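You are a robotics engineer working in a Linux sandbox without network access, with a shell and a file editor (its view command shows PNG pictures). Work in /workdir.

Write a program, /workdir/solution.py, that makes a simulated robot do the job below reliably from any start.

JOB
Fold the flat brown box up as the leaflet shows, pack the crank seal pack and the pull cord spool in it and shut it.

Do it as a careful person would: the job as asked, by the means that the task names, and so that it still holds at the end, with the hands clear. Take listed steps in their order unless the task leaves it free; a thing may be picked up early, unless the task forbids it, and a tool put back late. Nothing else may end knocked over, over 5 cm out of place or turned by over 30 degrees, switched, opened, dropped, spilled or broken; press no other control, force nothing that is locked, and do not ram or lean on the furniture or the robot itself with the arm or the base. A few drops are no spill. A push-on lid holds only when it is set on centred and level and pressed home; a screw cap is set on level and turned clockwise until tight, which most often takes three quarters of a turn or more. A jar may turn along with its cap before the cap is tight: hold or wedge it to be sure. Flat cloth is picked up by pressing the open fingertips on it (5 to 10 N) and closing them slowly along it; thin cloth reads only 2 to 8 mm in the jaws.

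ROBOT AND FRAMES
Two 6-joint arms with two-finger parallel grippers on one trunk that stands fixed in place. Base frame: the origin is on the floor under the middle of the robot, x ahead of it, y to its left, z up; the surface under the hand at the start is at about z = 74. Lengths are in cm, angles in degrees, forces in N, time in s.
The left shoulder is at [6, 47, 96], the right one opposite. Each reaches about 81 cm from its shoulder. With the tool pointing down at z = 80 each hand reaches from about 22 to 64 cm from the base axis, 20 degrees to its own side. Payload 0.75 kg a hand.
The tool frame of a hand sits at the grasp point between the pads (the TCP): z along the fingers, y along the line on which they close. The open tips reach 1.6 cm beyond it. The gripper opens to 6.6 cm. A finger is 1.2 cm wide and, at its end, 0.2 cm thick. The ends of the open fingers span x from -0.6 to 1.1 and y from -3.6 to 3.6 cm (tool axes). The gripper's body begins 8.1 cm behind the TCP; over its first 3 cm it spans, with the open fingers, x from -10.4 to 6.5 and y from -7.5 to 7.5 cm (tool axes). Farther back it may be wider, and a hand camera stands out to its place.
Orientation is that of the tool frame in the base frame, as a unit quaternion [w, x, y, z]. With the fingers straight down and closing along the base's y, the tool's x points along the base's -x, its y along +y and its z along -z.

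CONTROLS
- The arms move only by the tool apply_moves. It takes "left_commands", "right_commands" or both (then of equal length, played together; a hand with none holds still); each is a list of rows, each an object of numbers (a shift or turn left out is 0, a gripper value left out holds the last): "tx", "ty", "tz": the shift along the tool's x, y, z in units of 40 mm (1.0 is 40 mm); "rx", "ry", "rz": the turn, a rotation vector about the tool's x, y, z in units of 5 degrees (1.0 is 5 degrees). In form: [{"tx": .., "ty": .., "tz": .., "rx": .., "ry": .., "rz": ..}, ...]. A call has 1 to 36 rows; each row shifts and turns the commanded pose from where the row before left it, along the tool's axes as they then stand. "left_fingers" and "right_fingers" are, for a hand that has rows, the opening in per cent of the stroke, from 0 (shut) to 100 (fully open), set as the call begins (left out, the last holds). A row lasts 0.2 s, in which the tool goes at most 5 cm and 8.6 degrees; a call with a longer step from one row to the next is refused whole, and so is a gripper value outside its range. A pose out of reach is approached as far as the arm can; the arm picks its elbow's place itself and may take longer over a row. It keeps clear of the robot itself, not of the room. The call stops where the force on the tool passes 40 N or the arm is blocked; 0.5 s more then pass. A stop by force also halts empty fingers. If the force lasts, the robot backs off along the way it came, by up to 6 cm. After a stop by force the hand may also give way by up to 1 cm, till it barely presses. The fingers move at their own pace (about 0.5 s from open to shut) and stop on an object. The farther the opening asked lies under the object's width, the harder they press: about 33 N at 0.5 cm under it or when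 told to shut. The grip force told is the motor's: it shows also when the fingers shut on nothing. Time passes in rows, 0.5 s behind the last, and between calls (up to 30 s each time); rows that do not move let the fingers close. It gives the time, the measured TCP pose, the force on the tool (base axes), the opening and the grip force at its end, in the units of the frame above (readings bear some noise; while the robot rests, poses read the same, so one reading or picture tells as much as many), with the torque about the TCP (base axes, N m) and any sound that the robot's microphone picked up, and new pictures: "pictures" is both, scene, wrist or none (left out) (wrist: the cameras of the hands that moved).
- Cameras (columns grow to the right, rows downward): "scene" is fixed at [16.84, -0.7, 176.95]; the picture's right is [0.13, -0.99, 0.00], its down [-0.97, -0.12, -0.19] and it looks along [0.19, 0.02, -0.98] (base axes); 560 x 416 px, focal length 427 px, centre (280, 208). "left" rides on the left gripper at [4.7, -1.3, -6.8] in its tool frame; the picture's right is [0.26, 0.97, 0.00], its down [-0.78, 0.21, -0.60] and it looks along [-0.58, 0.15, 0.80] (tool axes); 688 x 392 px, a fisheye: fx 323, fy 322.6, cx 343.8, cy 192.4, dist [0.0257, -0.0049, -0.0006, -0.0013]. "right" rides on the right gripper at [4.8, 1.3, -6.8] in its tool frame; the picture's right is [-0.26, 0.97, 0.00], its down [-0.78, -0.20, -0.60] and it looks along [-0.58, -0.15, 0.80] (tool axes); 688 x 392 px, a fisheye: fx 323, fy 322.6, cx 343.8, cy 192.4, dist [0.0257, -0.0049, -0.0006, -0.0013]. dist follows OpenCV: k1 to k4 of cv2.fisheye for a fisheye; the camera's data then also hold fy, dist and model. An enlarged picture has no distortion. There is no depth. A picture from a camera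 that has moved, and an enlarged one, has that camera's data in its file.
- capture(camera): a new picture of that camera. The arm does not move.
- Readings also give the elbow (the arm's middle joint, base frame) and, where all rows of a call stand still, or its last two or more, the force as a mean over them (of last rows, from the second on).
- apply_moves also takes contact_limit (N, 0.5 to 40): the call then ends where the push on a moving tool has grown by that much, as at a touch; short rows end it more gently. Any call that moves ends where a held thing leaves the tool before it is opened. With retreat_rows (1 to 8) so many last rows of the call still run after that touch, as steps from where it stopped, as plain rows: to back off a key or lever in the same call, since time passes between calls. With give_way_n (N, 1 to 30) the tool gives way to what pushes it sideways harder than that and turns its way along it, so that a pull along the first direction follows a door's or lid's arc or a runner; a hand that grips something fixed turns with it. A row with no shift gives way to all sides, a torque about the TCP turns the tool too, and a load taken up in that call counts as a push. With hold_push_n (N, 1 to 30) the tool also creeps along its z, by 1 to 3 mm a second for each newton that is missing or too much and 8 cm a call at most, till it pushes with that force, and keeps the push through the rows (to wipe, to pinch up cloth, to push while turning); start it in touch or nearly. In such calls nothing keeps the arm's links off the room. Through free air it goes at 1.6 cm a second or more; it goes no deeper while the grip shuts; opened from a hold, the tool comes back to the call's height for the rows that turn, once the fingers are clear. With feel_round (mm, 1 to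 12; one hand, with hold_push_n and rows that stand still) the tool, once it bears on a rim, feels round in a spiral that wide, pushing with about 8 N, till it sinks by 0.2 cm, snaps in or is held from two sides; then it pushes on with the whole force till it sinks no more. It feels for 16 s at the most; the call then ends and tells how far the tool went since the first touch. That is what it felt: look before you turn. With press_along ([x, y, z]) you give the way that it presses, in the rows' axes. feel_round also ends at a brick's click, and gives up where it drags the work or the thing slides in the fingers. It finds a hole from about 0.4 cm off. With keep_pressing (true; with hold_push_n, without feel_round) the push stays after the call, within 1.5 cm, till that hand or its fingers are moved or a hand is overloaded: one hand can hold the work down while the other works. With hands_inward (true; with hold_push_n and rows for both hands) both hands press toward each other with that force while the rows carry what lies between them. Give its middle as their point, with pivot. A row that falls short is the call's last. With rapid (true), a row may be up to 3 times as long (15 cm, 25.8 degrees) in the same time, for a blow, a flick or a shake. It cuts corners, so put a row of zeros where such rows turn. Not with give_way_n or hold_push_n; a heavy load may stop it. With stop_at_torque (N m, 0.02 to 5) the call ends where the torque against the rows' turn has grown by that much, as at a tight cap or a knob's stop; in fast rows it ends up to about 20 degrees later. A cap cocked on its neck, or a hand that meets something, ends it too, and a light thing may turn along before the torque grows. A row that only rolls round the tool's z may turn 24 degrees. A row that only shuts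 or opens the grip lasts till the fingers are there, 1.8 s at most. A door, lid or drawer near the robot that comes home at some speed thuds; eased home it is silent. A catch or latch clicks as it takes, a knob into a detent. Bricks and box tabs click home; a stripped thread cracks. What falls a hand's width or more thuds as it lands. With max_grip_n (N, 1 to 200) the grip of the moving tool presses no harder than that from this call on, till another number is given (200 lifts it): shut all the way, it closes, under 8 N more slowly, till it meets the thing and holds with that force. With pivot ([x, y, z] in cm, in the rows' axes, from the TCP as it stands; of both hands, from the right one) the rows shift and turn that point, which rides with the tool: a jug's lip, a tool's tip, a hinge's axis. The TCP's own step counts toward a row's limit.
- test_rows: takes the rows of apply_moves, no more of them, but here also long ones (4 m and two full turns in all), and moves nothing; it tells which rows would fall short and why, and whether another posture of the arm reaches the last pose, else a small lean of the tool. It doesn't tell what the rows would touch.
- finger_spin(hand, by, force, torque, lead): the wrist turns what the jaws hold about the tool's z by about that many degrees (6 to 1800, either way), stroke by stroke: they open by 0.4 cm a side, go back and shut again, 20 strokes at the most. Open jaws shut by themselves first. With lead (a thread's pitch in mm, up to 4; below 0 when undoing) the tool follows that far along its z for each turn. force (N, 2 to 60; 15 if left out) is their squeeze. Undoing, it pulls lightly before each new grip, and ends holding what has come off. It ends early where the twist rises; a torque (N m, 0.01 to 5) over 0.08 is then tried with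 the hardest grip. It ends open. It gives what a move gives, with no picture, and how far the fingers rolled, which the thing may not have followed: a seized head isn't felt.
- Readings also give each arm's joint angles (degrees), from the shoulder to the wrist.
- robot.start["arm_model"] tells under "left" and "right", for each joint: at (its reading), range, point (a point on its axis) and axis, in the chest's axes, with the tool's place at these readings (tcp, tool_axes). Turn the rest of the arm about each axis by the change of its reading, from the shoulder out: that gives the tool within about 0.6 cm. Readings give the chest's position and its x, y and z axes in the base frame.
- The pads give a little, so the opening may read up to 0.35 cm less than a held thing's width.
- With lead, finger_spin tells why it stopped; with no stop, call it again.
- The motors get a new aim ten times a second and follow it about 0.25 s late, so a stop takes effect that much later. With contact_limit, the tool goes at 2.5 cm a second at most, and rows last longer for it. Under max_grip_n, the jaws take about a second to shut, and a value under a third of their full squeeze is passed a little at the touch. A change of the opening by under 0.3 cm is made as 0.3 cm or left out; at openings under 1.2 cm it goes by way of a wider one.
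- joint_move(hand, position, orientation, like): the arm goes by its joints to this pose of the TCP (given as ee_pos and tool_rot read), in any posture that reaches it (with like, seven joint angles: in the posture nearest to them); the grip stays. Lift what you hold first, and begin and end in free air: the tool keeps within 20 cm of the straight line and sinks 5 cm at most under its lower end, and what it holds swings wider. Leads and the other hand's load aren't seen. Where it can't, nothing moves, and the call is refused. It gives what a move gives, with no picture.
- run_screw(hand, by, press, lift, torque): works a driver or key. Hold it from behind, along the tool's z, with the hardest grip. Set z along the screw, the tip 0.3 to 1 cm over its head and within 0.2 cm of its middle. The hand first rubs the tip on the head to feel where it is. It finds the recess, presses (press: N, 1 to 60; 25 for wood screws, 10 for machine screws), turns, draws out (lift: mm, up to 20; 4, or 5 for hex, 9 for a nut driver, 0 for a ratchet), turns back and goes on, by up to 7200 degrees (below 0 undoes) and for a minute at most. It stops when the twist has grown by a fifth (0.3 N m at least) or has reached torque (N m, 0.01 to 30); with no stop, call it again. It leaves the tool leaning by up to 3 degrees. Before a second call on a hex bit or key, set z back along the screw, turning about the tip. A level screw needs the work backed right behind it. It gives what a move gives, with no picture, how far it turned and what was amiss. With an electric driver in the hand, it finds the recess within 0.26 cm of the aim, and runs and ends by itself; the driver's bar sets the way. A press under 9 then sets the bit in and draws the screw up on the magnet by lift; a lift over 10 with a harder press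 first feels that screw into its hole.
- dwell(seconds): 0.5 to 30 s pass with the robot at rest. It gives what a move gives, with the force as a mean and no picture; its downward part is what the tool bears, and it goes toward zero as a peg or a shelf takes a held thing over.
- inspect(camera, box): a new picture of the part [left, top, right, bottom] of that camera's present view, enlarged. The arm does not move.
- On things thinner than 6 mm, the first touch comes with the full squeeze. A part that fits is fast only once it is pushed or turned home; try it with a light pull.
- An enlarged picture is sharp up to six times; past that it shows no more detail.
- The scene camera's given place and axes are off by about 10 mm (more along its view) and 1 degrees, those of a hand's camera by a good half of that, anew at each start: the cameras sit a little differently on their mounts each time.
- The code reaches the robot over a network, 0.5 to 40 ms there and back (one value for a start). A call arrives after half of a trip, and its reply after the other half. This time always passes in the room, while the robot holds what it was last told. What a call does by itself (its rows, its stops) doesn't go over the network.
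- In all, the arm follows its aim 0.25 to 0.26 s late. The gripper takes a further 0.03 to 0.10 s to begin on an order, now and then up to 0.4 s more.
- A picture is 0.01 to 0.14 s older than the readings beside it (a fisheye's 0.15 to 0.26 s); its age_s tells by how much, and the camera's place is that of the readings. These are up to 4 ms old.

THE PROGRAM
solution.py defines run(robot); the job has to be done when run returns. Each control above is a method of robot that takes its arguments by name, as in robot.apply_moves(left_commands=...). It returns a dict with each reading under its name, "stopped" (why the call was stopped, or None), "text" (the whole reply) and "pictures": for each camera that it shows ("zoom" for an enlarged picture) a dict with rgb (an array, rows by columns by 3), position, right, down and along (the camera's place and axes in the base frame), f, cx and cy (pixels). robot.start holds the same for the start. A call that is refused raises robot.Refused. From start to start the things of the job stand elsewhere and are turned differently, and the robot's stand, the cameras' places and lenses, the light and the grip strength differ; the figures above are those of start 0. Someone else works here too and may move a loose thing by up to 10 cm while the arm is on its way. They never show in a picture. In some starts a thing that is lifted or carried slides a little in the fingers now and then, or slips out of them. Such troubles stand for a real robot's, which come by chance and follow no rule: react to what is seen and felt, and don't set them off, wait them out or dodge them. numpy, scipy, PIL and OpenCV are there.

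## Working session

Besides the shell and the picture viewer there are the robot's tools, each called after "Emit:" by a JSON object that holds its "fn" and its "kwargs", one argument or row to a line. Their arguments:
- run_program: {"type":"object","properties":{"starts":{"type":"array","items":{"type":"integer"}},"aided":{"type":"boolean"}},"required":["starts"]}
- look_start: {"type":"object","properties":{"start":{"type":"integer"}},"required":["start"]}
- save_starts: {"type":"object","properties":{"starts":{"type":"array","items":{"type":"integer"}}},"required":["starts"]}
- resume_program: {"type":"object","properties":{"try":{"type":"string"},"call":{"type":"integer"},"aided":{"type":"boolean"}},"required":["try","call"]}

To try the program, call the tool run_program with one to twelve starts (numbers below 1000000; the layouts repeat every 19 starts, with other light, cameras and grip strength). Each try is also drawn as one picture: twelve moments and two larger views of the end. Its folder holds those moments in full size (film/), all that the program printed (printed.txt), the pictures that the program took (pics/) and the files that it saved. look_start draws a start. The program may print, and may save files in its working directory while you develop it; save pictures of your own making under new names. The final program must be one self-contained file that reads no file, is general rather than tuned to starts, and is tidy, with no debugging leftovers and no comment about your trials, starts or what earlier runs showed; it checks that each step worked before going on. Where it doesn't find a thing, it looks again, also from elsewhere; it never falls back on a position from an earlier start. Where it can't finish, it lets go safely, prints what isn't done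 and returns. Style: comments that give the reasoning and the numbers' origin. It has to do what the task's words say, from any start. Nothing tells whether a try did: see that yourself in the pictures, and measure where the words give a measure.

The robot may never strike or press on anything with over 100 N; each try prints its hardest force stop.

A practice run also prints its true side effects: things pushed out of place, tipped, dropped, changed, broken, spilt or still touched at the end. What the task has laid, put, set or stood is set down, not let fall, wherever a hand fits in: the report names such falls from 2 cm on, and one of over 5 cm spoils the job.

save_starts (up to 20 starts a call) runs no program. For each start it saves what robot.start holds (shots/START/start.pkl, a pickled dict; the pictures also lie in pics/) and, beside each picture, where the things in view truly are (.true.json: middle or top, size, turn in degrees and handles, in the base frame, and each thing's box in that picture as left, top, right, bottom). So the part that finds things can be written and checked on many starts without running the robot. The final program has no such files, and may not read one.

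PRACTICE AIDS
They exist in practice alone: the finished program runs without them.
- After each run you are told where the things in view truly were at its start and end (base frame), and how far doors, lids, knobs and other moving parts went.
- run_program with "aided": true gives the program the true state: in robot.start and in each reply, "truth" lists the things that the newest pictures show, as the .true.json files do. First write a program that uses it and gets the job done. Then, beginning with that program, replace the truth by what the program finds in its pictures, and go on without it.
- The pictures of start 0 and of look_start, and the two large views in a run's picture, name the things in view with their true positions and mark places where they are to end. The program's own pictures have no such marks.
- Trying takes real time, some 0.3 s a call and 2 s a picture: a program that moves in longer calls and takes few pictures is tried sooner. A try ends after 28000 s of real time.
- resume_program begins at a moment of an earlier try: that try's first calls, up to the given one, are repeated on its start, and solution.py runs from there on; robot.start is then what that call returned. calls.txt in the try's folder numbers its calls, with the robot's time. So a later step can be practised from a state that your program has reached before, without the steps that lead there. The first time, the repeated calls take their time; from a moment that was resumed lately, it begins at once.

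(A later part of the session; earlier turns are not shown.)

```bash
cd /workdir && cat src/a_math.py src/b_arm.py src/c_cam.py
```

```text
import functools
import time  #dev

import cv2
import numpy as np
from scipy.ndimage import map_coordinates
from scipy.spatial.distance import cdist
from scipy.spatial.transform import Rotation


class Trouble(Exception):
    """A step cannot be done; the message says which."""


# ---------------------------------------------------------------- geometry

HANDS = ("left", "right")
OTHER = {"left": "right", "right": "left"}
SIDE = {"left": 1, "right": -1}
TABLE = 74.0
UP = np.array([0.0, 0.0, 1.0])


def vec(*a):
    return np.array(a if len(a) > 1 else a[0], float)


def norm(v):
    return float(np.linalg.norm(v))


def unit(v):
    return vec(v) / norm(v)


def sind(a):
    return np.sin(np.radians(a))


def cosd(a):
    return np.cos(np.radians(a))


def atan2d(y, x):
    return np.degrees(np.arctan2(y, x))


def rot(v):
    """Matrix of a rotation vector given in degrees."""
    return Rotation.from_rotvec(np.radians(v)).as_matrix()


def rotvec(R):
    return np.degrees(Rotation.from_matrix(R).as_rotvec())


def rot_x(a):
    c, s = cosd(a), sind(a)
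    return np.array([[1, 0, 0], [0, c, -s], [0, s, c]])


def rot_y(a):
    c, s = cosd(a), sind(a)
    return np.array([[c, 0, s], [0, 1, 0], [-s, 0, c]])


def rot_z(a):
    c, s = cosd(a), sind(a)
    return np.array([[c, -s, 0], [s, c, 0], [0, 0, 1]])


def axes(z, y):
    """Tool orientation with the fingers along z, closing as nearly along y as that allows."""
    z = unit(z)
    y = unit(vec(y) - z * (vec(y) @ z))
    return np.c_[np.cross(y, z), y, z]


def attitude(lean_u, lean_v, roll):
    """Fingers down, turned by `roll` about the upright, then leant so that they point toward +u and +v.

    At roll 0 the jaws close along v and the hand's camera is on the -u side.
    """
    return rot((lean_v, -lean_u, 0)) @ rot_z(roll) @ np.diag([-1.0, 1.0, -1.0])


def nudge(pose, x):
    """A pose (place, axes) shifted by x[:3] and turned about its own origin by x[3:]."""
    return pose[0] + x[:3], rot(x[3:6]) @ pose[1]


def compose(a, b):
    return a[0] + a[1] @ b[0], a[1] @ b[1]


def invert(a):
    return -a[1].T @ a[0], a[1].T


def jacobian(f, x, step=1e-3):
    r = f(x)
    return r, np.array([(f(x + step * e) - r) / step for e in np.eye(len(x))]).T


def climb(score, x, steps, halvings=3):
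    """Pattern search for the greatest score, with steps that are halved so many times."""
    x, best = vec(x), score(vec(x))
    for size in 0.5 ** np.arange(halvings + 1):
        for _ in range(12):
            tries = [x + sign * size * e for e in np.diag(steps) if e.any() for sign in (1, -1)]
            scores = [score(t) for t in tries]
            if max(scores) <= best:
                break
            x, best = tries[int(np.argmax(scores))], max(scores)
    return x


def grid(*values):
    """Every combination of the values, one a row."""
    return np.stack(np.meshgrid(*values, indexing="ij"), -1).reshape(-1, len(values)).astype(float)


def turned(places, points):
    """Points (M, 3) turned by the yaw of each of N places (x, y, yaw): (N, M, 3)."""
    c, s = cosd(places[:, 2:]), sind(places[:, 2:])
    x, y, z = points.T
    return np.stack([c * x - s * y, s * x + c * y, z + 0 * c], -1)


def placed(places, points):
    """Points (M, 3) of a thing that lies at each of N places on the table, in the base frame."""
    return turned(places, points) + np.c_[places[:, :2], np.full(len(places), TABLE)][:, None]


def on_table(place):
    """The pose of a thing that lies at a place (x, y, yaw)."""
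    return vec(place[0], place[1], TABLE), rot_z(place[2])


def outline_planes(outline):
    """Outward normals and offsets of the sides of an outline's convex hull."""
    hull = cv2.convexHull(np.float32(outline))[:, 0].astype(float)
    along = np.roll(hull, -1, 0) - hull
    normals = np.c_[along[:, 1], -along[:, 0]] / np.linalg.norm(along, axis=1)[:, None]
    return normals, (normals * hull).sum(1)


def outside_by(planes, points):
    """How far points lie outside a convex outline (below zero: inside)."""
    return (points[..., :2] @ planes[0].T - planes[1]).max(-1)
from a_math import *  #dev


# ---------------------------------------------------------------- the arms

# Links as robot.start["arm_model"] gives them with all joints at zero (cm).
UPPER_ARM, FOREARM, HAND = vec(5.955, 0, 30), 30.0, 19.97
UPPER, KINK = norm(UPPER_ARM), atan2d(UPPER_ARM[0], UPPER_ARM[2])
JOINT_LOW, JOINT_HIGH = vec(-175, -104, 2, -175, -105, -175), vec(175, 70, 178, 175, 126, 175)
# A joint stops short of its aim by its friction, and sags by a bias that differs from day to
# day (degrees, at 7 N m on the shoulder; both grow with that load, see Arm.expected_lag).
JOINT_FRICTION, JOINT_BIAS = vec(0.13, 1.06, 0.37, 0.13, 0.24, 0.2), vec(0.06, 0.3, 0, -0.27, 0.08, 0.2)
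# N m per degree, from pressing on the table.
JOINT_STIFFNESS = vec(2.5, 4.8, 3.3, 1.5, 3.0, 1.0)
# Middle of the shut fingers' end, in the tool frame.
TIP = vec(0.41, 0, 1.6)
OPEN = 6.6
# Expected size of an arm's errors: six joint offsets (degrees; the task gives 2 to 6 for the
# tool), the camera's shift (cm) and turn on its mount, and the shoulder's sag per N m.
ERROR_SPREAD = vec(1.5, 1.5, 1.5, 4, 3, 4, 0.5, 0.5, 0.6, 0.4, 0.4, 0.4, 0.1)


def spare(q):
    """How far joint angles stay from the limits, the straight wrist and the stretched elbow.

    In cm of the tool's way; 4 degrees at the wrist count as 1 cm.
    """
    degrees = np.minimum(np.minimum(q - JOINT_LOW, JOINT_HIGH - q).min(-1) - 3, q[..., 4] - 8)
    return np.minimum(degrees / 4, (UPPER + FOREARM) * (cosd(5.5) - cosd((q[..., 2] - KINK) / 2)))


class Arm:
    """One arm: kinematics, the errors of its readings, and the lag of its soft joints.

    "Motor" angles are those that the robot reads and aims at; "true" ones differ from
    them by offsets that are measured with the hand's camera (see Job.calibrate).
    """

    def __init__(self, name, start):
        self.name = name
        self.side = SIDE[name]
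        self.shoulder = vec(start["chest position"]) + vec(start["arm_model"][name]["point"][1])
        # The left arm counts its three roll joints the other way round.
        self.signs = vec(-1, 1, 1, -1, 1, -1) if name == "left" else np.ones(6)
        self.errors = np.zeros(len(ERROR_SPREAD))
        self.bias, self.bias_count = JOINT_BIAS.copy(), np.ones(6)
        self.read(start)
        self.resync()
        # Out of the other hand's way and of the fixed camera's view.
        self.rest = self.ik((vec(30, 36 * self.side, 108), attitude(0, 0, 0)))

    def chain(self, q):
        """Elbow, wrist centre and tool axes at joint angles q."""
        waist = rot_z(q[0])
        fore = waist @ rot_y(q[1] + q[2])
        elbow = self.shoulder + waist @ rot_y(q[1]) @ UPPER_ARM
        return elbow, elbow + fore[:, 2] * FOREARM, fore @ rot_z(q[3]) @ rot_y(q[4]) @ rot_z(q[5])

    def fk(self, q):
        _, wrist, R = self.chain(q)
        return wrist + R[:, 2] * HAND, R

    def ik(self, pose, near=None):
        """Joint angles (elbow up, wrist bent forward) for a TCP pose, or for a stack of poses.

        A pose that is too far gives a straight elbow.
        """
        p, R = pose
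        w = p - R[..., 2] * HAND - self.shoulder
        c = np.clip(((w * w).sum(-1) - UPPER ** 2 - FOREARM ** 2) / (2 * UPPER * FOREARM), -1, 1)
        bend, waist = np.degrees(np.arccos(c)), atan2d(w[..., 1], w[..., 0])
        shoulder = (atan2d(np.hypot(w[..., 0], w[..., 1]), w[..., 2]) - KINK
                    - atan2d(FOREARM * sind(bend), UPPER + FOREARM * c))
        # The tool's axes, seen from the forearm.
        pitch, turn = (shoulder + bend + KINK)[..., None], waist[..., None]
        out = R[..., 0, :] * cosd(turn) + R[..., 1, :] * sind(turn)
        x = out * cosd(pitch) - R[..., 2, :] * sind(pitch)
        y = R[..., 1, :] * cosd(turn) - R[..., 0, :] * sind(turn)
        z = out * sind(pitch) + R[..., 2, :] * cosd(pitch)
        q = np.stack([waist, shoulder, bend + KINK, atan2d(y[..., 2], x[..., 2]),
                      np.degrees(np.arccos(np.clip(z[..., 2], -1, 1))), atan2d(z[..., 1], -z[..., 0])], -1)
        if near is not None:
            q[..., 3::2] += 360 * np.round((near - q)[..., 3::2] / 360)
        return q

    def load(self, q):
        """Rough gravity torque on the shoulder, N m (three lumped links of under 1 kg)."""
        elbow, wrist, R = self.chain(q)
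        out = vec(cosd(q[0]), sind(q[0]), 0)
        moment = 0.95 * elbow + 1.35 * wrist + 7.2 * R[:, 2] - 2.3 * self.shoulder
        return max(0.098 * moment @ out, 2.5)

    def offsets(self, q, errors=None):
        e = self.errors if errors is None else errors
        return e[:6] + vec(0, e[12] * (self.load(q) - 8), 0, 0, 0, 0)

    def true_pose(self, q=None, errors=None):
        q = self.q if q is None else q
        return self.fk(q + self.offsets(q, errors))

    def mount(self, errors=None):
        """The camera's pose in the tool frame."""
        e = self.errors if errors is None else errors
        s = self.side
        nominal = axes((-0.5767, 0.1529 * s, 0.8025), (-0.7758, 0.2053 * s, -0.5966))
        return nudge((vec(4.75, -1.26 * s, -6.76), nominal), e[6:12])

    def camera_pose(self, q=None, errors=None):
        return compose(self.true_pose(q, errors), self.mount(errors))

    def motor_angles(self, pose, near=None):
        """Motor angles that put the TCP truly at the pose; None where the joints can't."""
        q = self.ik(pose, near)
        q = q - self.offsets(q)
        return q if spare(q) >= 0 else None

    def read(self, reply):
        n = self.name
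        w, x, y, z = reply[n + "_tool_rot"]
        self.read_pose = vec(reply[n + "_ee_pos"]), Rotation.from_quat([x, y, z, w]).as_matrix()
        self.q = vec(reply[n + "_joint angles"])[[0, 1, 3, 4, 5, 6]] * self.signs
        # The pose is read more finely than the angles (0.1 mm against 0.1 degree).
        fine = self.ik(self.read_pose, self.q)
        if np.abs(fine - self.q).max() < 1:
            self.q = (self.q + fine) / 2
        self.force = vec(reply[n + "_contact_force"])
        self.opening = reply[n + "_opening"]

    def resync(self):
        """The robot's commanded pose has become the measured one (start, or after a stop)."""
        self.command, self.goal, self.aim = self.read_pose, self.q.copy(), self.q.copy()
        self.heading, self.push, self.pushed = np.zeros(6), np.zeros(3), self.q.copy()

    def expected_lag(self, q):
        """Where the joints come to rest against their aim, in free air."""
        extra = vec(0, self.load(q) - 7, 0, 0, 0, 0)
        return self.bias + 0.155 * extra - self.heading * (JOINT_FRICTION + 0.08 * extra)

    def learn_lag(self, moved):
        """After a move through free air, update the bias of the joints that moved clearly."""
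        clear = (np.abs(moved) > 1.5) & (np.abs(self.heading) == 1)
        self.bias_count = np.minimum(self.bias_count + clear, 6)
        self.bias += clear * (self.q - self.aim - self.expected_lag(self.q)) / self.bias_count

    def yielding(self, q, force):
        """How far beyond q the joints have to be aimed for the fingertips to push with this force."""
        def tips(x):
            p, R = self.fk(x)
            return p + R @ TIP
        return force @ jacobian(tips, q)[1] * np.degrees(0.01) / JOINT_STIFFNESS

    def rows(self, path):
        """apply_moves rows for a list of (motor angles, push), aimed ahead by the joints' lag."""
        out = []
        p, R = self.command
        for q, push in path:
            pushed = q + self.yielding(q, push) if push.any() else q
            self.heading = np.clip(self.heading + (pushed - self.pushed) / 0.1, -1, 1)
            self.goal, self.push, self.pushed, self.aim = q, push, pushed, pushed - self.expected_lag(q)
            p1, R1 = self.fk(self.aim)
            shift, turn = R.T @ (p1 - p), rotvec(R.T @ R1)
            # A row may go 5 cm and 8.6 degrees; the rest is made up in the next one.
            k = min(1, 4.9 / max(norm(shift), 1e-9), 8.4 / max(norm(turn), 1e-9))
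            shift, turn = k * shift, k * turn
            values = np.r_[shift / 4, turn / 5]
            out.append({key: float(v) for key, v in zip(("tx", "ty", "tz", "rx", "ry", "rz"), values)})
            p, R = p + R @ shift, R @ rot(turn)
        self.command = p, R
        return out

    def straight(self, q, pose, speed, turn=7.0):
        """Motor angles, one a row, from q to a true pose; the fingertips go in a straight line."""
        p0, R0 = self.true_pose(q)
        t0, t1 = p0 + R0 @ TIP, pose[0] + pose[1] @ TIP
        d = rotvec(R0.T @ pose[1])
        n = max(1, int(np.ceil(max(norm(t1 - t0) / speed, norm(d) / turn) - 1e-3)))
        path = []
        for i in range(1, n + 1):
            R = R0 @ rot(d * i / n)
            q = self.motor_angles((t0 + (t1 - t0) * i / n - R @ TIP, R), q)
            if q is None:
                raise Trouble(f"the {self.name} hand cannot reach {np.round(pose[0], 1)}")
            path.append(q)
        return path

    def sweep(self, q0, q1, speed=4.0, turn=7.5):
        """Motor angles, one a row, that go evenly in every joint from q0 to q1."""
        poses = [self.fk(q0 + (q1 - q0) * t) for t in np.linspace(0, 1, 7)]
        pace = max(max(norm(a[0] - b[0]) / speed, norm(rotvec(a[1].T @ b[1])) / turn)
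                   for a, b in zip(poses, poses[1:]))
        n = max(1, int(np.ceil(6 * pace)))
        return [(q0 + (q1 - q0) * i / n, np.zeros(3)) for i in range(1, n + 1)]
from b_arm import *  #dev


# ---------------------------------------------------------------- pictures

# The blue table top under neutral light. Every picture is balanced so that the table has this
# colour, which takes out the cameras' own brightness and colour cast.
TABLE_COLOUR = vec(76, 92, 107)


class Picture:
    """A picture with its lens model, sorted by colour."""

    def __init__(self, data):
        self.pose = vec(data["position"]), axes(data["along"], data["down"])
        self.f = vec(data["f"], data.get("fy", data["f"]))
        self.c = vec(data["cx"], data["cy"]) - 0.5
        self.fisheye = data["dist"] if data.get("model") == "fisheye" else None
        self.measure(cv2.GaussianBlur(np.asarray(data["rgb"], np.float32), (0, 0), 0.7))
        lit = self.light > 120
        bluest = np.percentile(self.warmth[lit], 12) if lit.any() else 0
        if bluest < -0.03:
            table = np.median(self.rgb[lit & (self.warmth < bluest + 0.04)], 0)
            self.measure(self.rgb * np.float32(TABLE_COLOUR / table))
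        redness = (self.rgb[..., 0] - self.rgb[..., 1]) / (self.light + 30)
        self.orange = redness > 0.2
        self.deep_blue = self.warmth < -0.21
        self.card = (self.warmth > 0.09) & (self.light > 110) & ~self.orange
        self.table = (self.warmth < -0.05) & (self.light > 90) & ~self.deep_blue
        self.white = (self.light > 400) & (np.abs(self.warmth - 0.02) < 0.06)

    def measure(self, rgb):
        self.rgb, self.light, self.red_blue = rgb, rgb.sum(2), rgb[..., 0] - rgb[..., 2]
        # About +0.16 on brown card, -0.1 on the table, near 0 on grey, white and black.
        self.warmth = self.red_blue / (self.light + 30)

    def project(self, points, pose=None):
        p, R = pose or self.pose
        d = (points - p) @ R
        if self.fisheye is None:
            return self.c + self.f * d[..., :2] / np.maximum(d[..., 2:], 1e-3)
        r = np.maximum(np.hypot(d[..., 0], d[..., 1]), 1e-9)
        t = np.minimum(np.arctan2(r, d[..., 2]), 1.6)
        return self.c + self.f * d[..., :2] * (t * self.stretch(t) / r)[..., None]

    def stretch(self, t):
        k, t2 = self.fisheye, t * t
        return 1 + t2 * (k[0] + t2 * (k[1] + t2 * (k[2] + t2 * k[3])))

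    def on_plane(self, pixels, z, pose=None):
        """Where the rays through these pixels meet the level plane at height z."""
        p, R = pose or self.pose
        m = (np.asarray(pixels, float) - self.c) / self.f
        if self.fisheye is not None:
            r = np.maximum(np.linalg.norm(m, axis=-1, keepdims=True), 1e-9)
            t = r
            for _ in range(6):
                t = r / self.stretch(t)
            m = m * np.tan(np.minimum(t, 1.5)) / r
        d = np.concatenate([m, np.ones_like(m[..., :1])], -1) @ R.T
        return p + d * ((z - p[2]) / np.minimum(d[..., 2:], -1e-3))

    @staticmethod
    def sample(image, pixels, outside=np.nan):
        return map_coordinates(image, [pixels[..., 1], pixels[..., 0]], order=1, cval=outside)

    def across(self, points, along, outward, pose):
        """Pixels of edge points, and the edges' unit normals in the picture."""
        x = self.project(points, pose)
        t = self.project(points + 0.05 * along, pose) - x
        n = np.c_[t[:, 1], -t[:, 0]] / (np.linalg.norm(t, axis=1)[:, None] + 1e-9)
        side = ((self.project(points + 0.05 * outward, pose) - x) * n).sum(1)
        return x, n * np.where(side < 0, -1, 1)[:, None]

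    def find_steps(self, x, n, reach, score, value):
        """Search along the normals for the best-scoring step; place it by the fall of `value`.

        score(inside, before, after, outside) gets sample positions 2.5 and 1 px to either side.
        Returns which points have a step, and its pixels.
        """
        s = np.arange(-reach - 2.5, reach + 2.51, 0.5)
        line = x[:, None] + s[None, :, None] * n[:, None]
        g = np.nan_to_num(score(line))
        s = s[5:-5]
        best = (g * np.exp(-0.5 * (s / reach) ** 2)).argmax(1)
        v = np.nan_to_num(self.sample(value, line))
        window = np.abs(np.arange(len(s))[None] - best[:, None]) <= 4
        fall = (np.maximum(v[:, 4:-6] - v[:, 6:-4], 0) * window) ** 2
        shift = (fall * s).sum(1) / (fall.sum(1) + 1e-9)
        return g[np.arange(len(x)), best] > 0, x + shift[:, None] * n

    def card_edges(self, x, n, reach):
        """Steps from card (inside) to table (outside)."""
        def score(line):
            w = self.sample(self.warmth, line)
            fall = w[:, 3:-7] - w[:, 7:-3]
            return fall * (fall > 0.06) * (w[:, :-10] > 0.08) * (w[:, 10:] < -0.04)
        return self.find_steps(x, n, reach, score, self.red_blue)

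    def dark_edges(self, x, n, reach):
        """Steps from a black finger (inside) to anything lighter."""
        def score(line):
            v = np.log(self.sample(self.light, line) + 20)
            rise = v[:, 8:-2] - v[:, 2:-8]
            return rise * (rise > 0.3)
        return self.find_steps(x, n, reach, score, -self.light)


def robust_step(residuals, J, scale):
    """Normal equations of pixel residuals, with those far beyond `scale` played down.

    Neighbouring edge points err alike, so three of them count as one.
    """
    w = 1 / (scale ** 2 + residuals ** 2) / 3
    return J.T @ (J * w[:, None]), J.T @ (w * residuals)


def finger_edges(opening):
    """Points on the three straight edges by which the hand's camera sees each fingertip.

    Measured on the fingers: the end runs from x = -0.08 to 0.9 at z = 1.6; going back, the
    pad's far edge leaves it with slopes 0.353 (x) and 0.096 (y), the back's near edge with
    0.208 and 0.41.
    """
    edges = [((-0.08, 0, 1.6), (-0.353, 0.096, -1), (-1, 0, 0), np.linspace(0.3, 5, 12)),
             ((-0.08, 0, 1.6), (1, 0, 0), (0, 0, 1), np.linspace(0.2, 0.8, 5)),
             ((0.896, 0.256, 1.6), (0.208, 0.41, -1), (1, 1, 0), np.linspace(0.3, 3.2, 10))]
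    rows = np.array([[(vec(a) + vec(0, opening / 2, 0) + t * vec(d)) * (1, s, 1),
                      unit(d) * (1, s, 1), vec(out) * (1, s, 1)]
                     for s in (1, -1) for a, d, out, ts in edges for t in ts])
    return rows[:, 0], rows[:, 1], rows[:, 2]


def fit_mount(picture, arm):
    """The camera's error on its mount, from the open fingers in its picture.

    Returns the six errors and their information matrix, or None if the fingers don't stand out.
    """
    points, along, outward = finger_edges(arm.opening)
    nominal = arm.mount(np.zeros(len(ERROR_SPREAD)))
    prior = np.diag(1 / ERROR_SPREAD[6:12] ** 2)
    seeds = [arm.errors[6:12]] + [np.r_[s * e, 0, 0, 0] for e in np.diag([0.6, 0.6, 1.0]) for s in (1, -1)]
    for x in seeds:
        for reach in (30, 30, 15, 8, 4, 3):
            pixels, n = picture.across(points, along, outward, nudge(nominal, x))
            good, seen = picture.dark_edges(pixels, n, reach)
            for _ in range(3):
                r, J = jacobian(lambda e: ((picture.project(points, nudge(nominal, e)) - seen) * n).sum(1)[good], x)
                H, g = robust_step(r, J, max(0.4, reach / 5))
                x = x - np.linalg.solve(H + prior, g + prior @ x)
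        if (np.abs(r) < 1).sum() >= 0.8 * len(points):
            return x, H
    return None
```

```bash
cd /workdir && cat src/d_card.py src/e_scene.py
```

```text
from c_cam import *  #dev


# ---------------------------------------------------------------- the box

# The box frame has its origin on the table under the middle of the bottom panel, with v along
# the blank toward the lid and u across it. Outlines (cm) are measured on the flat blank.
CARD = 0.3
HALF_U, HALF_V, WALL = 8.65, 7.65, 5.8
LID_HALF, LID_LENGTH = 8.2, 14.31


def both_halves(half):
    return half + [(-u, v) for u, v in reversed(half)]


def make_panels():
    """name: (parent, point on its crease, crease axis for folding up, outline)."""
    to_front, to_back = (-1, 0, 0), (1, 0, 0)
    panels = {
        "bottom": (None, (0, 0), to_back, both_halves([(8.65, -7.65), (8.65, 7.65)])),
        "front": ("bottom", (0, -7.65), to_front, both_halves([(8.8, -13.47), (8.8, -7.65)])),
        "top": ("front", (0, -13.47), to_front, both_halves([(8.33, -14.15), (8.36, -13.47)])),
        "inner": ("top", (0, -14.15), to_front, both_halves(
            [(3.0, -19.77), (3.25, -20.07), (6.3, -20.07), (6.52, -19.77), (8.05, -19.77), (8.33, -14.15)])),
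        "back": ("bottom", (0, 7.65), to_back, both_halves([(8.63, 7.65), (8.63, 13.44)])),
        "lid": ("back", (0, 13.44), to_back, both_halves([(8.2, 13.44), (8.2, 27.75)])),
        "flap": ("lid", (0, 27.75), to_back, both_halves([(7.7, 27.75), (6.5, 32.67)])),
    }
    side = [(8.65, -7.36), (14.42, -7.36), (14.42, 7.36), (8.65, 7.36)]
    ear = [(8.97, 7.32), (14.22, 7.32), (14.22, 11.31), (13.2, 13.31), (8.97, 13.31)]
    wing = [(8.2, 14.15), (9.15, 14.35), (10.0, 14.9), (11.1, 16.03), (12.12, 17.6), (13.12, 19.57),
            (13.12, 25.1), (8.2, 27.07)]
    for s, mark in ((1, "+"), (-1, "-")):
        def flip(outline, t=1):
            return [(s * u, t * v) for u, v in outline][::s * t]
        panels["side" + mark] = ("bottom", (s * 8.65, 0), (0, -s, 0), flip(side))
        panels["front ear" + mark] = ("side" + mark, (0, -7.32), to_front, flip(ear, -1))
        panels["back ear" + mark] = ("side" + mark, (0, 7.32), to_back, flip(ear))
        panels["wing" + mark] = ("lid", (s * 8.2, 0), (0, -s, 0), flip(wing))
    return panels


PANELS = make_panels()
CREASES = list(PANELS)[1:]
SLOTS = [[(s * 4.765 + a * 1.835, -6.98 + b * 0.24) for a, b in ((-1, -1), (-1, 1), (1, 1), (1, -1))]
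         for s in (1, -1)]


def fold(angles):
    """Pose of each panel in the box frame; a panel's flat (u, v, height over mid-card) is its own frame."""
    poses = {"bottom": (vec(0, 0, CARD / 2), np.eye(3))}
    for name in CREASES:
        parent, (u, v), axis, _ = PANELS[name]
        R = rot_x(axis[0] * angles[name]) if axis[0] else rot_y(axis[1] * angles[name])
        poses[name] = compose(poses[parent], (vec(u, v, 0) - R @ vec(u, v, 0), R))
    return poses


def on_panel(angles, name, u, v, height=0.0):
    p, R = fold(angles)[name]
    return p + R @ vec(u, v, height)


def edge_samples():
    """Points along every panel's outline and the slots: panel number, place, direction."""
    rows = []
    for i, (name, panel) in enumerate(PANELS.items()):
        for outline in [panel[3]] + (SLOTS if name == "bottom" else []):
            for a, b in zip(vec(outline), np.roll(vec(outline), -1, 0)):
                length = norm(b - a)
                if length > 0.9:
                    for t in np.linspace(0.25, length - 0.25, max(2, int(length / 0.6))):
                        rows.append(np.r_[i, a + (b - a) * t / length, 0, (b - a) / length, 0])
    rows = np.array(rows)
    return rows[:, 0].astype(int), rows[:, 1:4], rows[:, 4:7]


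EDGE_PANEL, EDGE_POINT, EDGE_ALONG = edge_samples()


def stacked(angles):
    poses = list(fold(angles).values())
    return np.array([p for p, _ in poses]), np.array([R for _, R in poses])


def inside(outline, points):
    a = vec(outline)
    b = np.roll(a, -1, 0)
    x, y = points[:, :1], points[:, 1:2]
    crosses = (a[:, 1] > y) != (b[:, 1] > y)
    at = a[:, 0] + (y - a[:, 1]) * (b[:, 0] - a[:, 0]) / (b[:, 1] - a[:, 1] + 1e-12)
    return (crosses & (x < at)).sum(1) % 2 == 1


def card_hits(angles, eye, points):
    """For rays from the eye through the points: how far along (1 = at the point) each panel is met."""
    hits = np.full((len(points), len(PANELS)), np.inf)
    for i, ((name, (p, R)), panel) in enumerate(zip(fold(angles).items(), PANELS.values())):
        o, d = (eye - p) @ R, (points - eye) @ R
        t = -o[2] / np.where(np.abs(d[:, 2]) < 1e-9, 1e-9, d[:, 2])
        at = o[:2] + t[:, None] * d[:, :2]
        met = (t > 0) & inside(panel[3], at)
        if name == "bottom":
            met &= ~(inside(SLOTS[0], at) | inside(SLOTS[1], at))
        hits[met, i] = t[met]
    return hits


def silhouette(picture, pose, angles, reach):
    """Match the model's outline against the table in a picture (pose: camera in the box frame).

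    Returns the matched points (panel number, place on it), their pixels and their normals.
    """
    shifts, turns = stacked(angles)
    R = turns[EDGE_PANEL]
    along = np.einsum("nij,nj->ni", R, EDGE_ALONG)
    face = R[:, :, 2]
    outward = np.cross(along, face)
    middle = shifts[EDGE_PANEL] + np.einsum("nij,nj->ni", R, EDGE_POINT)
    # Of the card's two faces, the one whose edge lies farther out makes the outline.
    beyond = np.cross(along, middle - pose[0])
    beyond *= np.sign((beyond * outward).sum(1))[:, None] / np.linalg.norm(beyond, axis=1)[:, None]
    height = np.sign((beyond * face).sum(1)) * CARD / 2
    points = middle + height[:, None] * face
    x, n = picture.across(points, along, beyond, pose)
    rows, columns = picture.light.shape
    shows = (np.isinf(card_hits(angles, pose[0], points + 0.2 * beyond)).all(1)
             & ((points - pose[0]) @ pose[1][:, 2] > 1)
             & (x > 3).all(1) & (x < (columns - 4, rows - 4)).all(1))
    good, seen = picture.card_edges(x[shows], n[shows], reach)
    local = EDGE_POINT + height[:, None] * (0, 0, 1)
    return EDGE_PANEL[shows][good], local[shows][good], seen[good], n[shows][good]


def subdivided(outline, step):
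    a = vec(outline)
    return np.vstack([np.linspace(p, q, int(norm(q - p) / step) + 1, endpoint=False)
                      for p, q in zip(a, np.roll(a, -1, 0))])


def flat_points(points):
    return np.c_[points, np.zeros(len(points))]


# Outlines in short pieces, since a fisheye bends them; and points all over each panel.
RIMS = [flat_points(subdivided(panel[3], 3)) for panel in PANELS.values()]
RIM_ENDS = np.cumsum([len(rim) for rim in RIMS])[:-1]
SPOTS = grid(np.arange(-12.5, 13, 2.5), np.arange(-18.5, 33, 2.5))
COVERS = [np.vstack([rim, flat_points(SPOTS[inside(panel[3], SPOTS)])]) for rim, panel in zip(RIMS, PANELS.values())]
PANEL_PLANES = {name: outline_planes(panel[3]) for name, panel in PANELS.items()}


def folded(point_sets, angles):
    return [p + points @ R.T for points, (p, R) in zip(point_sets, fold(angles).values())]


def panel_middle(angles, name):
    return on_panel(angles, name, *np.mean(PANELS[name][3], 0))


def card_gaps(points, angles):
    """Distance of points (box frame) from each panel's card."""
    gaps = {}
    for name, (p, R) in fold(angles).items():
        local = (points - p) @ R
        gaps[name] = np.hypot(np.maximum(outside_by(PANEL_PLANES[name], local), 0),
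                              np.maximum(np.abs(local[:, 2]) - CARD / 2, 0))
    return gaps
from d_card import *  #dev


# ---------------------------------------------------------------- what is known

N_ERRORS = len(ERROR_SPREAD)
PART = {"left": slice(0, N_ERRORS), "right": slice(N_ERRORS, 2 * N_ERRORS),
        "scene": slice(2 * N_ERRORS, 2 * N_ERRORS + 6)}
PLACE = slice(2 * N_ERRORS + 6, 2 * N_ERRORS + 9)
ANGLES = slice(PLACE.stop, PLACE.stop + len(CREASES))
# What the error model leaves unexplained in a single picture (cm, degrees): play in the joints.
PICTURE_SPREAD = vec(0.08, 0.08, 0.08, 0.2, 0.2, 0.2)


@functools.lru_cache(8)
def folded_rims(angles):
    return folded(RIMS, dict(zip(CREASES, angles)))


class View:
    """A picture, the camera that took it and, for a hand's camera, the arm's angles then."""

    def __init__(self, camera, data, arm=None):
        self.camera, self.picture, self.arm = camera, Picture(data), arm
        self.q = arm.q.copy() if arm else None
        self.slack = np.zeros(6)

    def world_pose(self, state):
        errors = state[PART[self.camera]]
        return self.arm.camera_pose(self.q, errors) if self.arm else nudge(self.picture.pose, errors)

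    def box_pose(self, state):
        return compose(invert(on_table(state[PLACE])), self.world_pose(state))

    def shadow(self, state):
        """The box's silhouette in the picture at half size."""
        mask, pose = np.zeros(self.picture.light[::2, ::2].shape, np.uint8), self.box_pose(state)
        pixels = self.picture.project(np.vstack(folded_rims(tuple(state[ANGLES]))), pose)
        for rim in np.split(np.int32(np.clip(pixels, -5000, 5000) * 4), RIM_ENDS):
            cv2.fillPoly(mask, [rim], 1, shift=3)
        return mask


class Scene:
    """A Kalman filter over the errors of arms and cameras, the box's place and its creases."""

    def __init__(self, arms):
        self.arms = arms
        self.state = np.zeros(ANGLES.stop)
        self.cov = np.diag(np.r_[ERROR_SPREAD, ERROR_SPREAD, 1, 1, 1.5, 1, 1, 1, 3, 3, 4,
                                 [0.2] * len(CREASES)] ** 2)
        self.adopt(self.state)

    def adopt(self, state):
        self.state = state
        for hand, arm in self.arms.items():
            arm.errors = state[PART[hand]]

    @property
    def place(self):
        return self.state[PLACE]

    @property
    def angles(self):
        return dict(zip(CREASES, self.state[ANGLES]))

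    def doubt(self, crease):
        i = ANGLES.start + CREASES.index(crease)
        return self.cov[i, i] ** 0.5

    def expect(self, crease, angle, spread):
        """Forget what was known of a crease: it has been moved to about this angle."""
        i = ANGLES.start + CREASES.index(crease)
        self.state[i], self.cov[i], self.cov[:, i] = angle, 0, 0
        self.cov[i, i] = spread ** 2

    def loosen(self, spread, creases):
        """These creases may have moved by about this much."""
        for crease in creases:
            i = ANGLES.start + CREASES.index(crease)
            self.cov[i, i] += spread ** 2

    def unsettle(self, shift, turn, place=None):
        """The box may have slid and turned by about this much (from `place`, if given)."""
        if place is not None:
            self.state[PLACE] = place
        self.cov[PLACE, PLACE] += np.diag(vec(shift, shift, turn) ** 2)

    def learn_mount(self, view):
        found = fit_mount(view.picture, view.arm)
        if found is None:
            return False
        seen, information = found
        rows = np.eye(len(self.state))[PART[view.camera]][6:12]
        # The finger's measured shape is itself good to about 0.3 mm and 0.2 degrees.
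        noise = np.linalg.inv(information + 1e-3 * np.eye(6)) + np.diag(vec(0.03, 0.03, 0.05, 0.2, 0.2, 0.2) ** 2)
        gain = self.cov @ rows.T @ np.linalg.inv(rows @ self.cov @ rows.T + noise)
        self.adopt(self.state + gain @ (seen - rows @ self.state))
        self.cov = self.cov - gain @ rows @ self.cov
        return True

    def evidence(self, view, state, matches, scale):
        """One picture's normal equations on the state, with its own slack eliminated."""
        panel, local, seen, normals = matches
        base = view.box_pose(state)

        def residuals(y):
            shifts, turns = stacked(dict(zip(CREASES, y[6:])))
            points = shifts[panel] + np.einsum("nij,nj->ni", turns[panel], local)
            return ((view.picture.project(points, nudge(base, y[:6])) - seen) * normals).sum(1)

        r, J = jacobian(residuals, np.r_[view.slack, state[ANGLES]])
        H, g = robust_step(r, J, scale)
        chain = np.zeros((len(H), len(state)))
        chain[6:, ANGLES] = np.eye(len(CREASES))
        for i in np.r_[PART[view.camera], PLACE]:
            p, R = view.box_pose(state + 1e-3 * (np.arange(len(state)) == i))
            chain[:6, i] = np.r_[p - base[0], rotvec(R @ base[1].T)] / 1e-3
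        own = np.diag(1 / PICTURE_SPREAD ** 2)
        inverse, pull, link = np.linalg.inv(H[:6, :6] + own), g[:6] + own @ view.slack, H[:6] @ chain
        return (chain.T @ H @ chain - link.T @ inverse @ link, chain.T @ g - link.T @ inverse @ pull,
                lambda step: view.slack - inverse @ (pull + link @ step), r)

    def fit(self, views, reaches, state):
        """Fit the outline to the pictures, seeking its edges within fewer and fewer pixels.

        Returns the state, its covariance, and how many outline points fit within a pixel or so.
        """
        prior = np.linalg.inv(self.cov)
        for view in views:
            view.slack = np.zeros(6)
        for reach in reaches:
            angles = dict(zip(CREASES, state[ANGLES]))
            matches = [silhouette(v.picture, nudge(v.box_pose(state), v.slack), angles, reach) for v in views]
            for _ in range(2):
                parts = [self.evidence(v, state, m, max(0.5, reach / 5)) for v, m in zip(views, matches)]
                H = prior + sum(p[0] for p in parts)
                step = -np.linalg.solve(H, prior @ (state - self.state) + sum(p[1] for p in parts))
                state = state + step
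                for view, part in zip(views, parts):
                    view.slack = part[2](step)
        return state, np.linalg.inv(H), sum((np.abs(p[3]) < 1.2).sum() for p in parts)

    def update(self, views, reaches, first):
        """Adopt the fit of the outline from a first guess, if 25 points or more bear it out."""
        state, cov, fitting = self.fit(views, reaches, first)
        if fitting < 25:
            return False
        self.adopt(state)
        self.cov = cov
        return True

    def search(self, views, backdrops, wide):
        """A first guess of the state: the one whose silhouette covers most card and least table.

        Unlike the fit of the outline this cannot lock on to a wrong edge. With `wide`, the box
        is sought up to 12 cm and 40 degrees from where it was.
        """
        spread = np.sqrt(np.diag(self.cov))
        cm2 = [(2 * norm(v.box_pose(self.state)[0]) / v.picture.f[0]) ** 2 for v in views]

        def score(state):
            # A standard deviation away from what is expected costs as much as 1 cm2 of card.
            covered = sum(k * b[v.shadow(state) > 0].sum() for v, b, k in zip(views, backdrops, cm2))
            return covered - (((state - self.state) / spread) ** 2).sum()

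        def changed(state, where, value):
            state = state.copy()
            state[where] = value
            return state

        state = self.state
        if wide:
            places = self.place + grid(np.arange(-12, 13, 3), np.arange(-12, 13, 3), np.arange(-40, 41, 10))
            state = max((changed(state, PLACE, place) for place in places), key=score)
        steps = np.zeros(len(state))
        for view in views:
            steps[PART[view.camera]][3:6] = np.where(spread[PART[view.camera]][3:6] > 1.2, 2, 0)
        steps[PLACE] = np.where(spread[PLACE] > 0.3, (1, 1, 2), 0)
        for _ in range(2):
            state = climb(score, state, steps, 2)
            for i in np.r_[ANGLES][spread[ANGLES] > 2]:
                reach = np.arange(-3, 3.01, min(0.5, 3 / spread[i])) * spread[i]
                state = max((changed(state, i, a) for a in np.clip(self.state[i] + reach, -60, 125)), key=score)
        return state

    @staticmethod
    def misfit(views, backdrops, state):
        """Table seen inside the silhouette and card seen round it, as a share of its area."""
        wrong = area = 0
        for view, backdrop in zip(views, backdrops):
            inner = view.shadow(state)
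            near, far = (cv2.dilate(inner, np.ones((k, k), np.uint8)) for k in (5, 25))
            wrong += (backdrop[cv2.erode(inner, np.ones((5, 5), np.uint8)) > 0] < 0).sum() + (backdrop[far > near] > 0).sum()
            area += (backdrop[inner > 0] != 0).sum()
        return wrong / max(area, 200)
```

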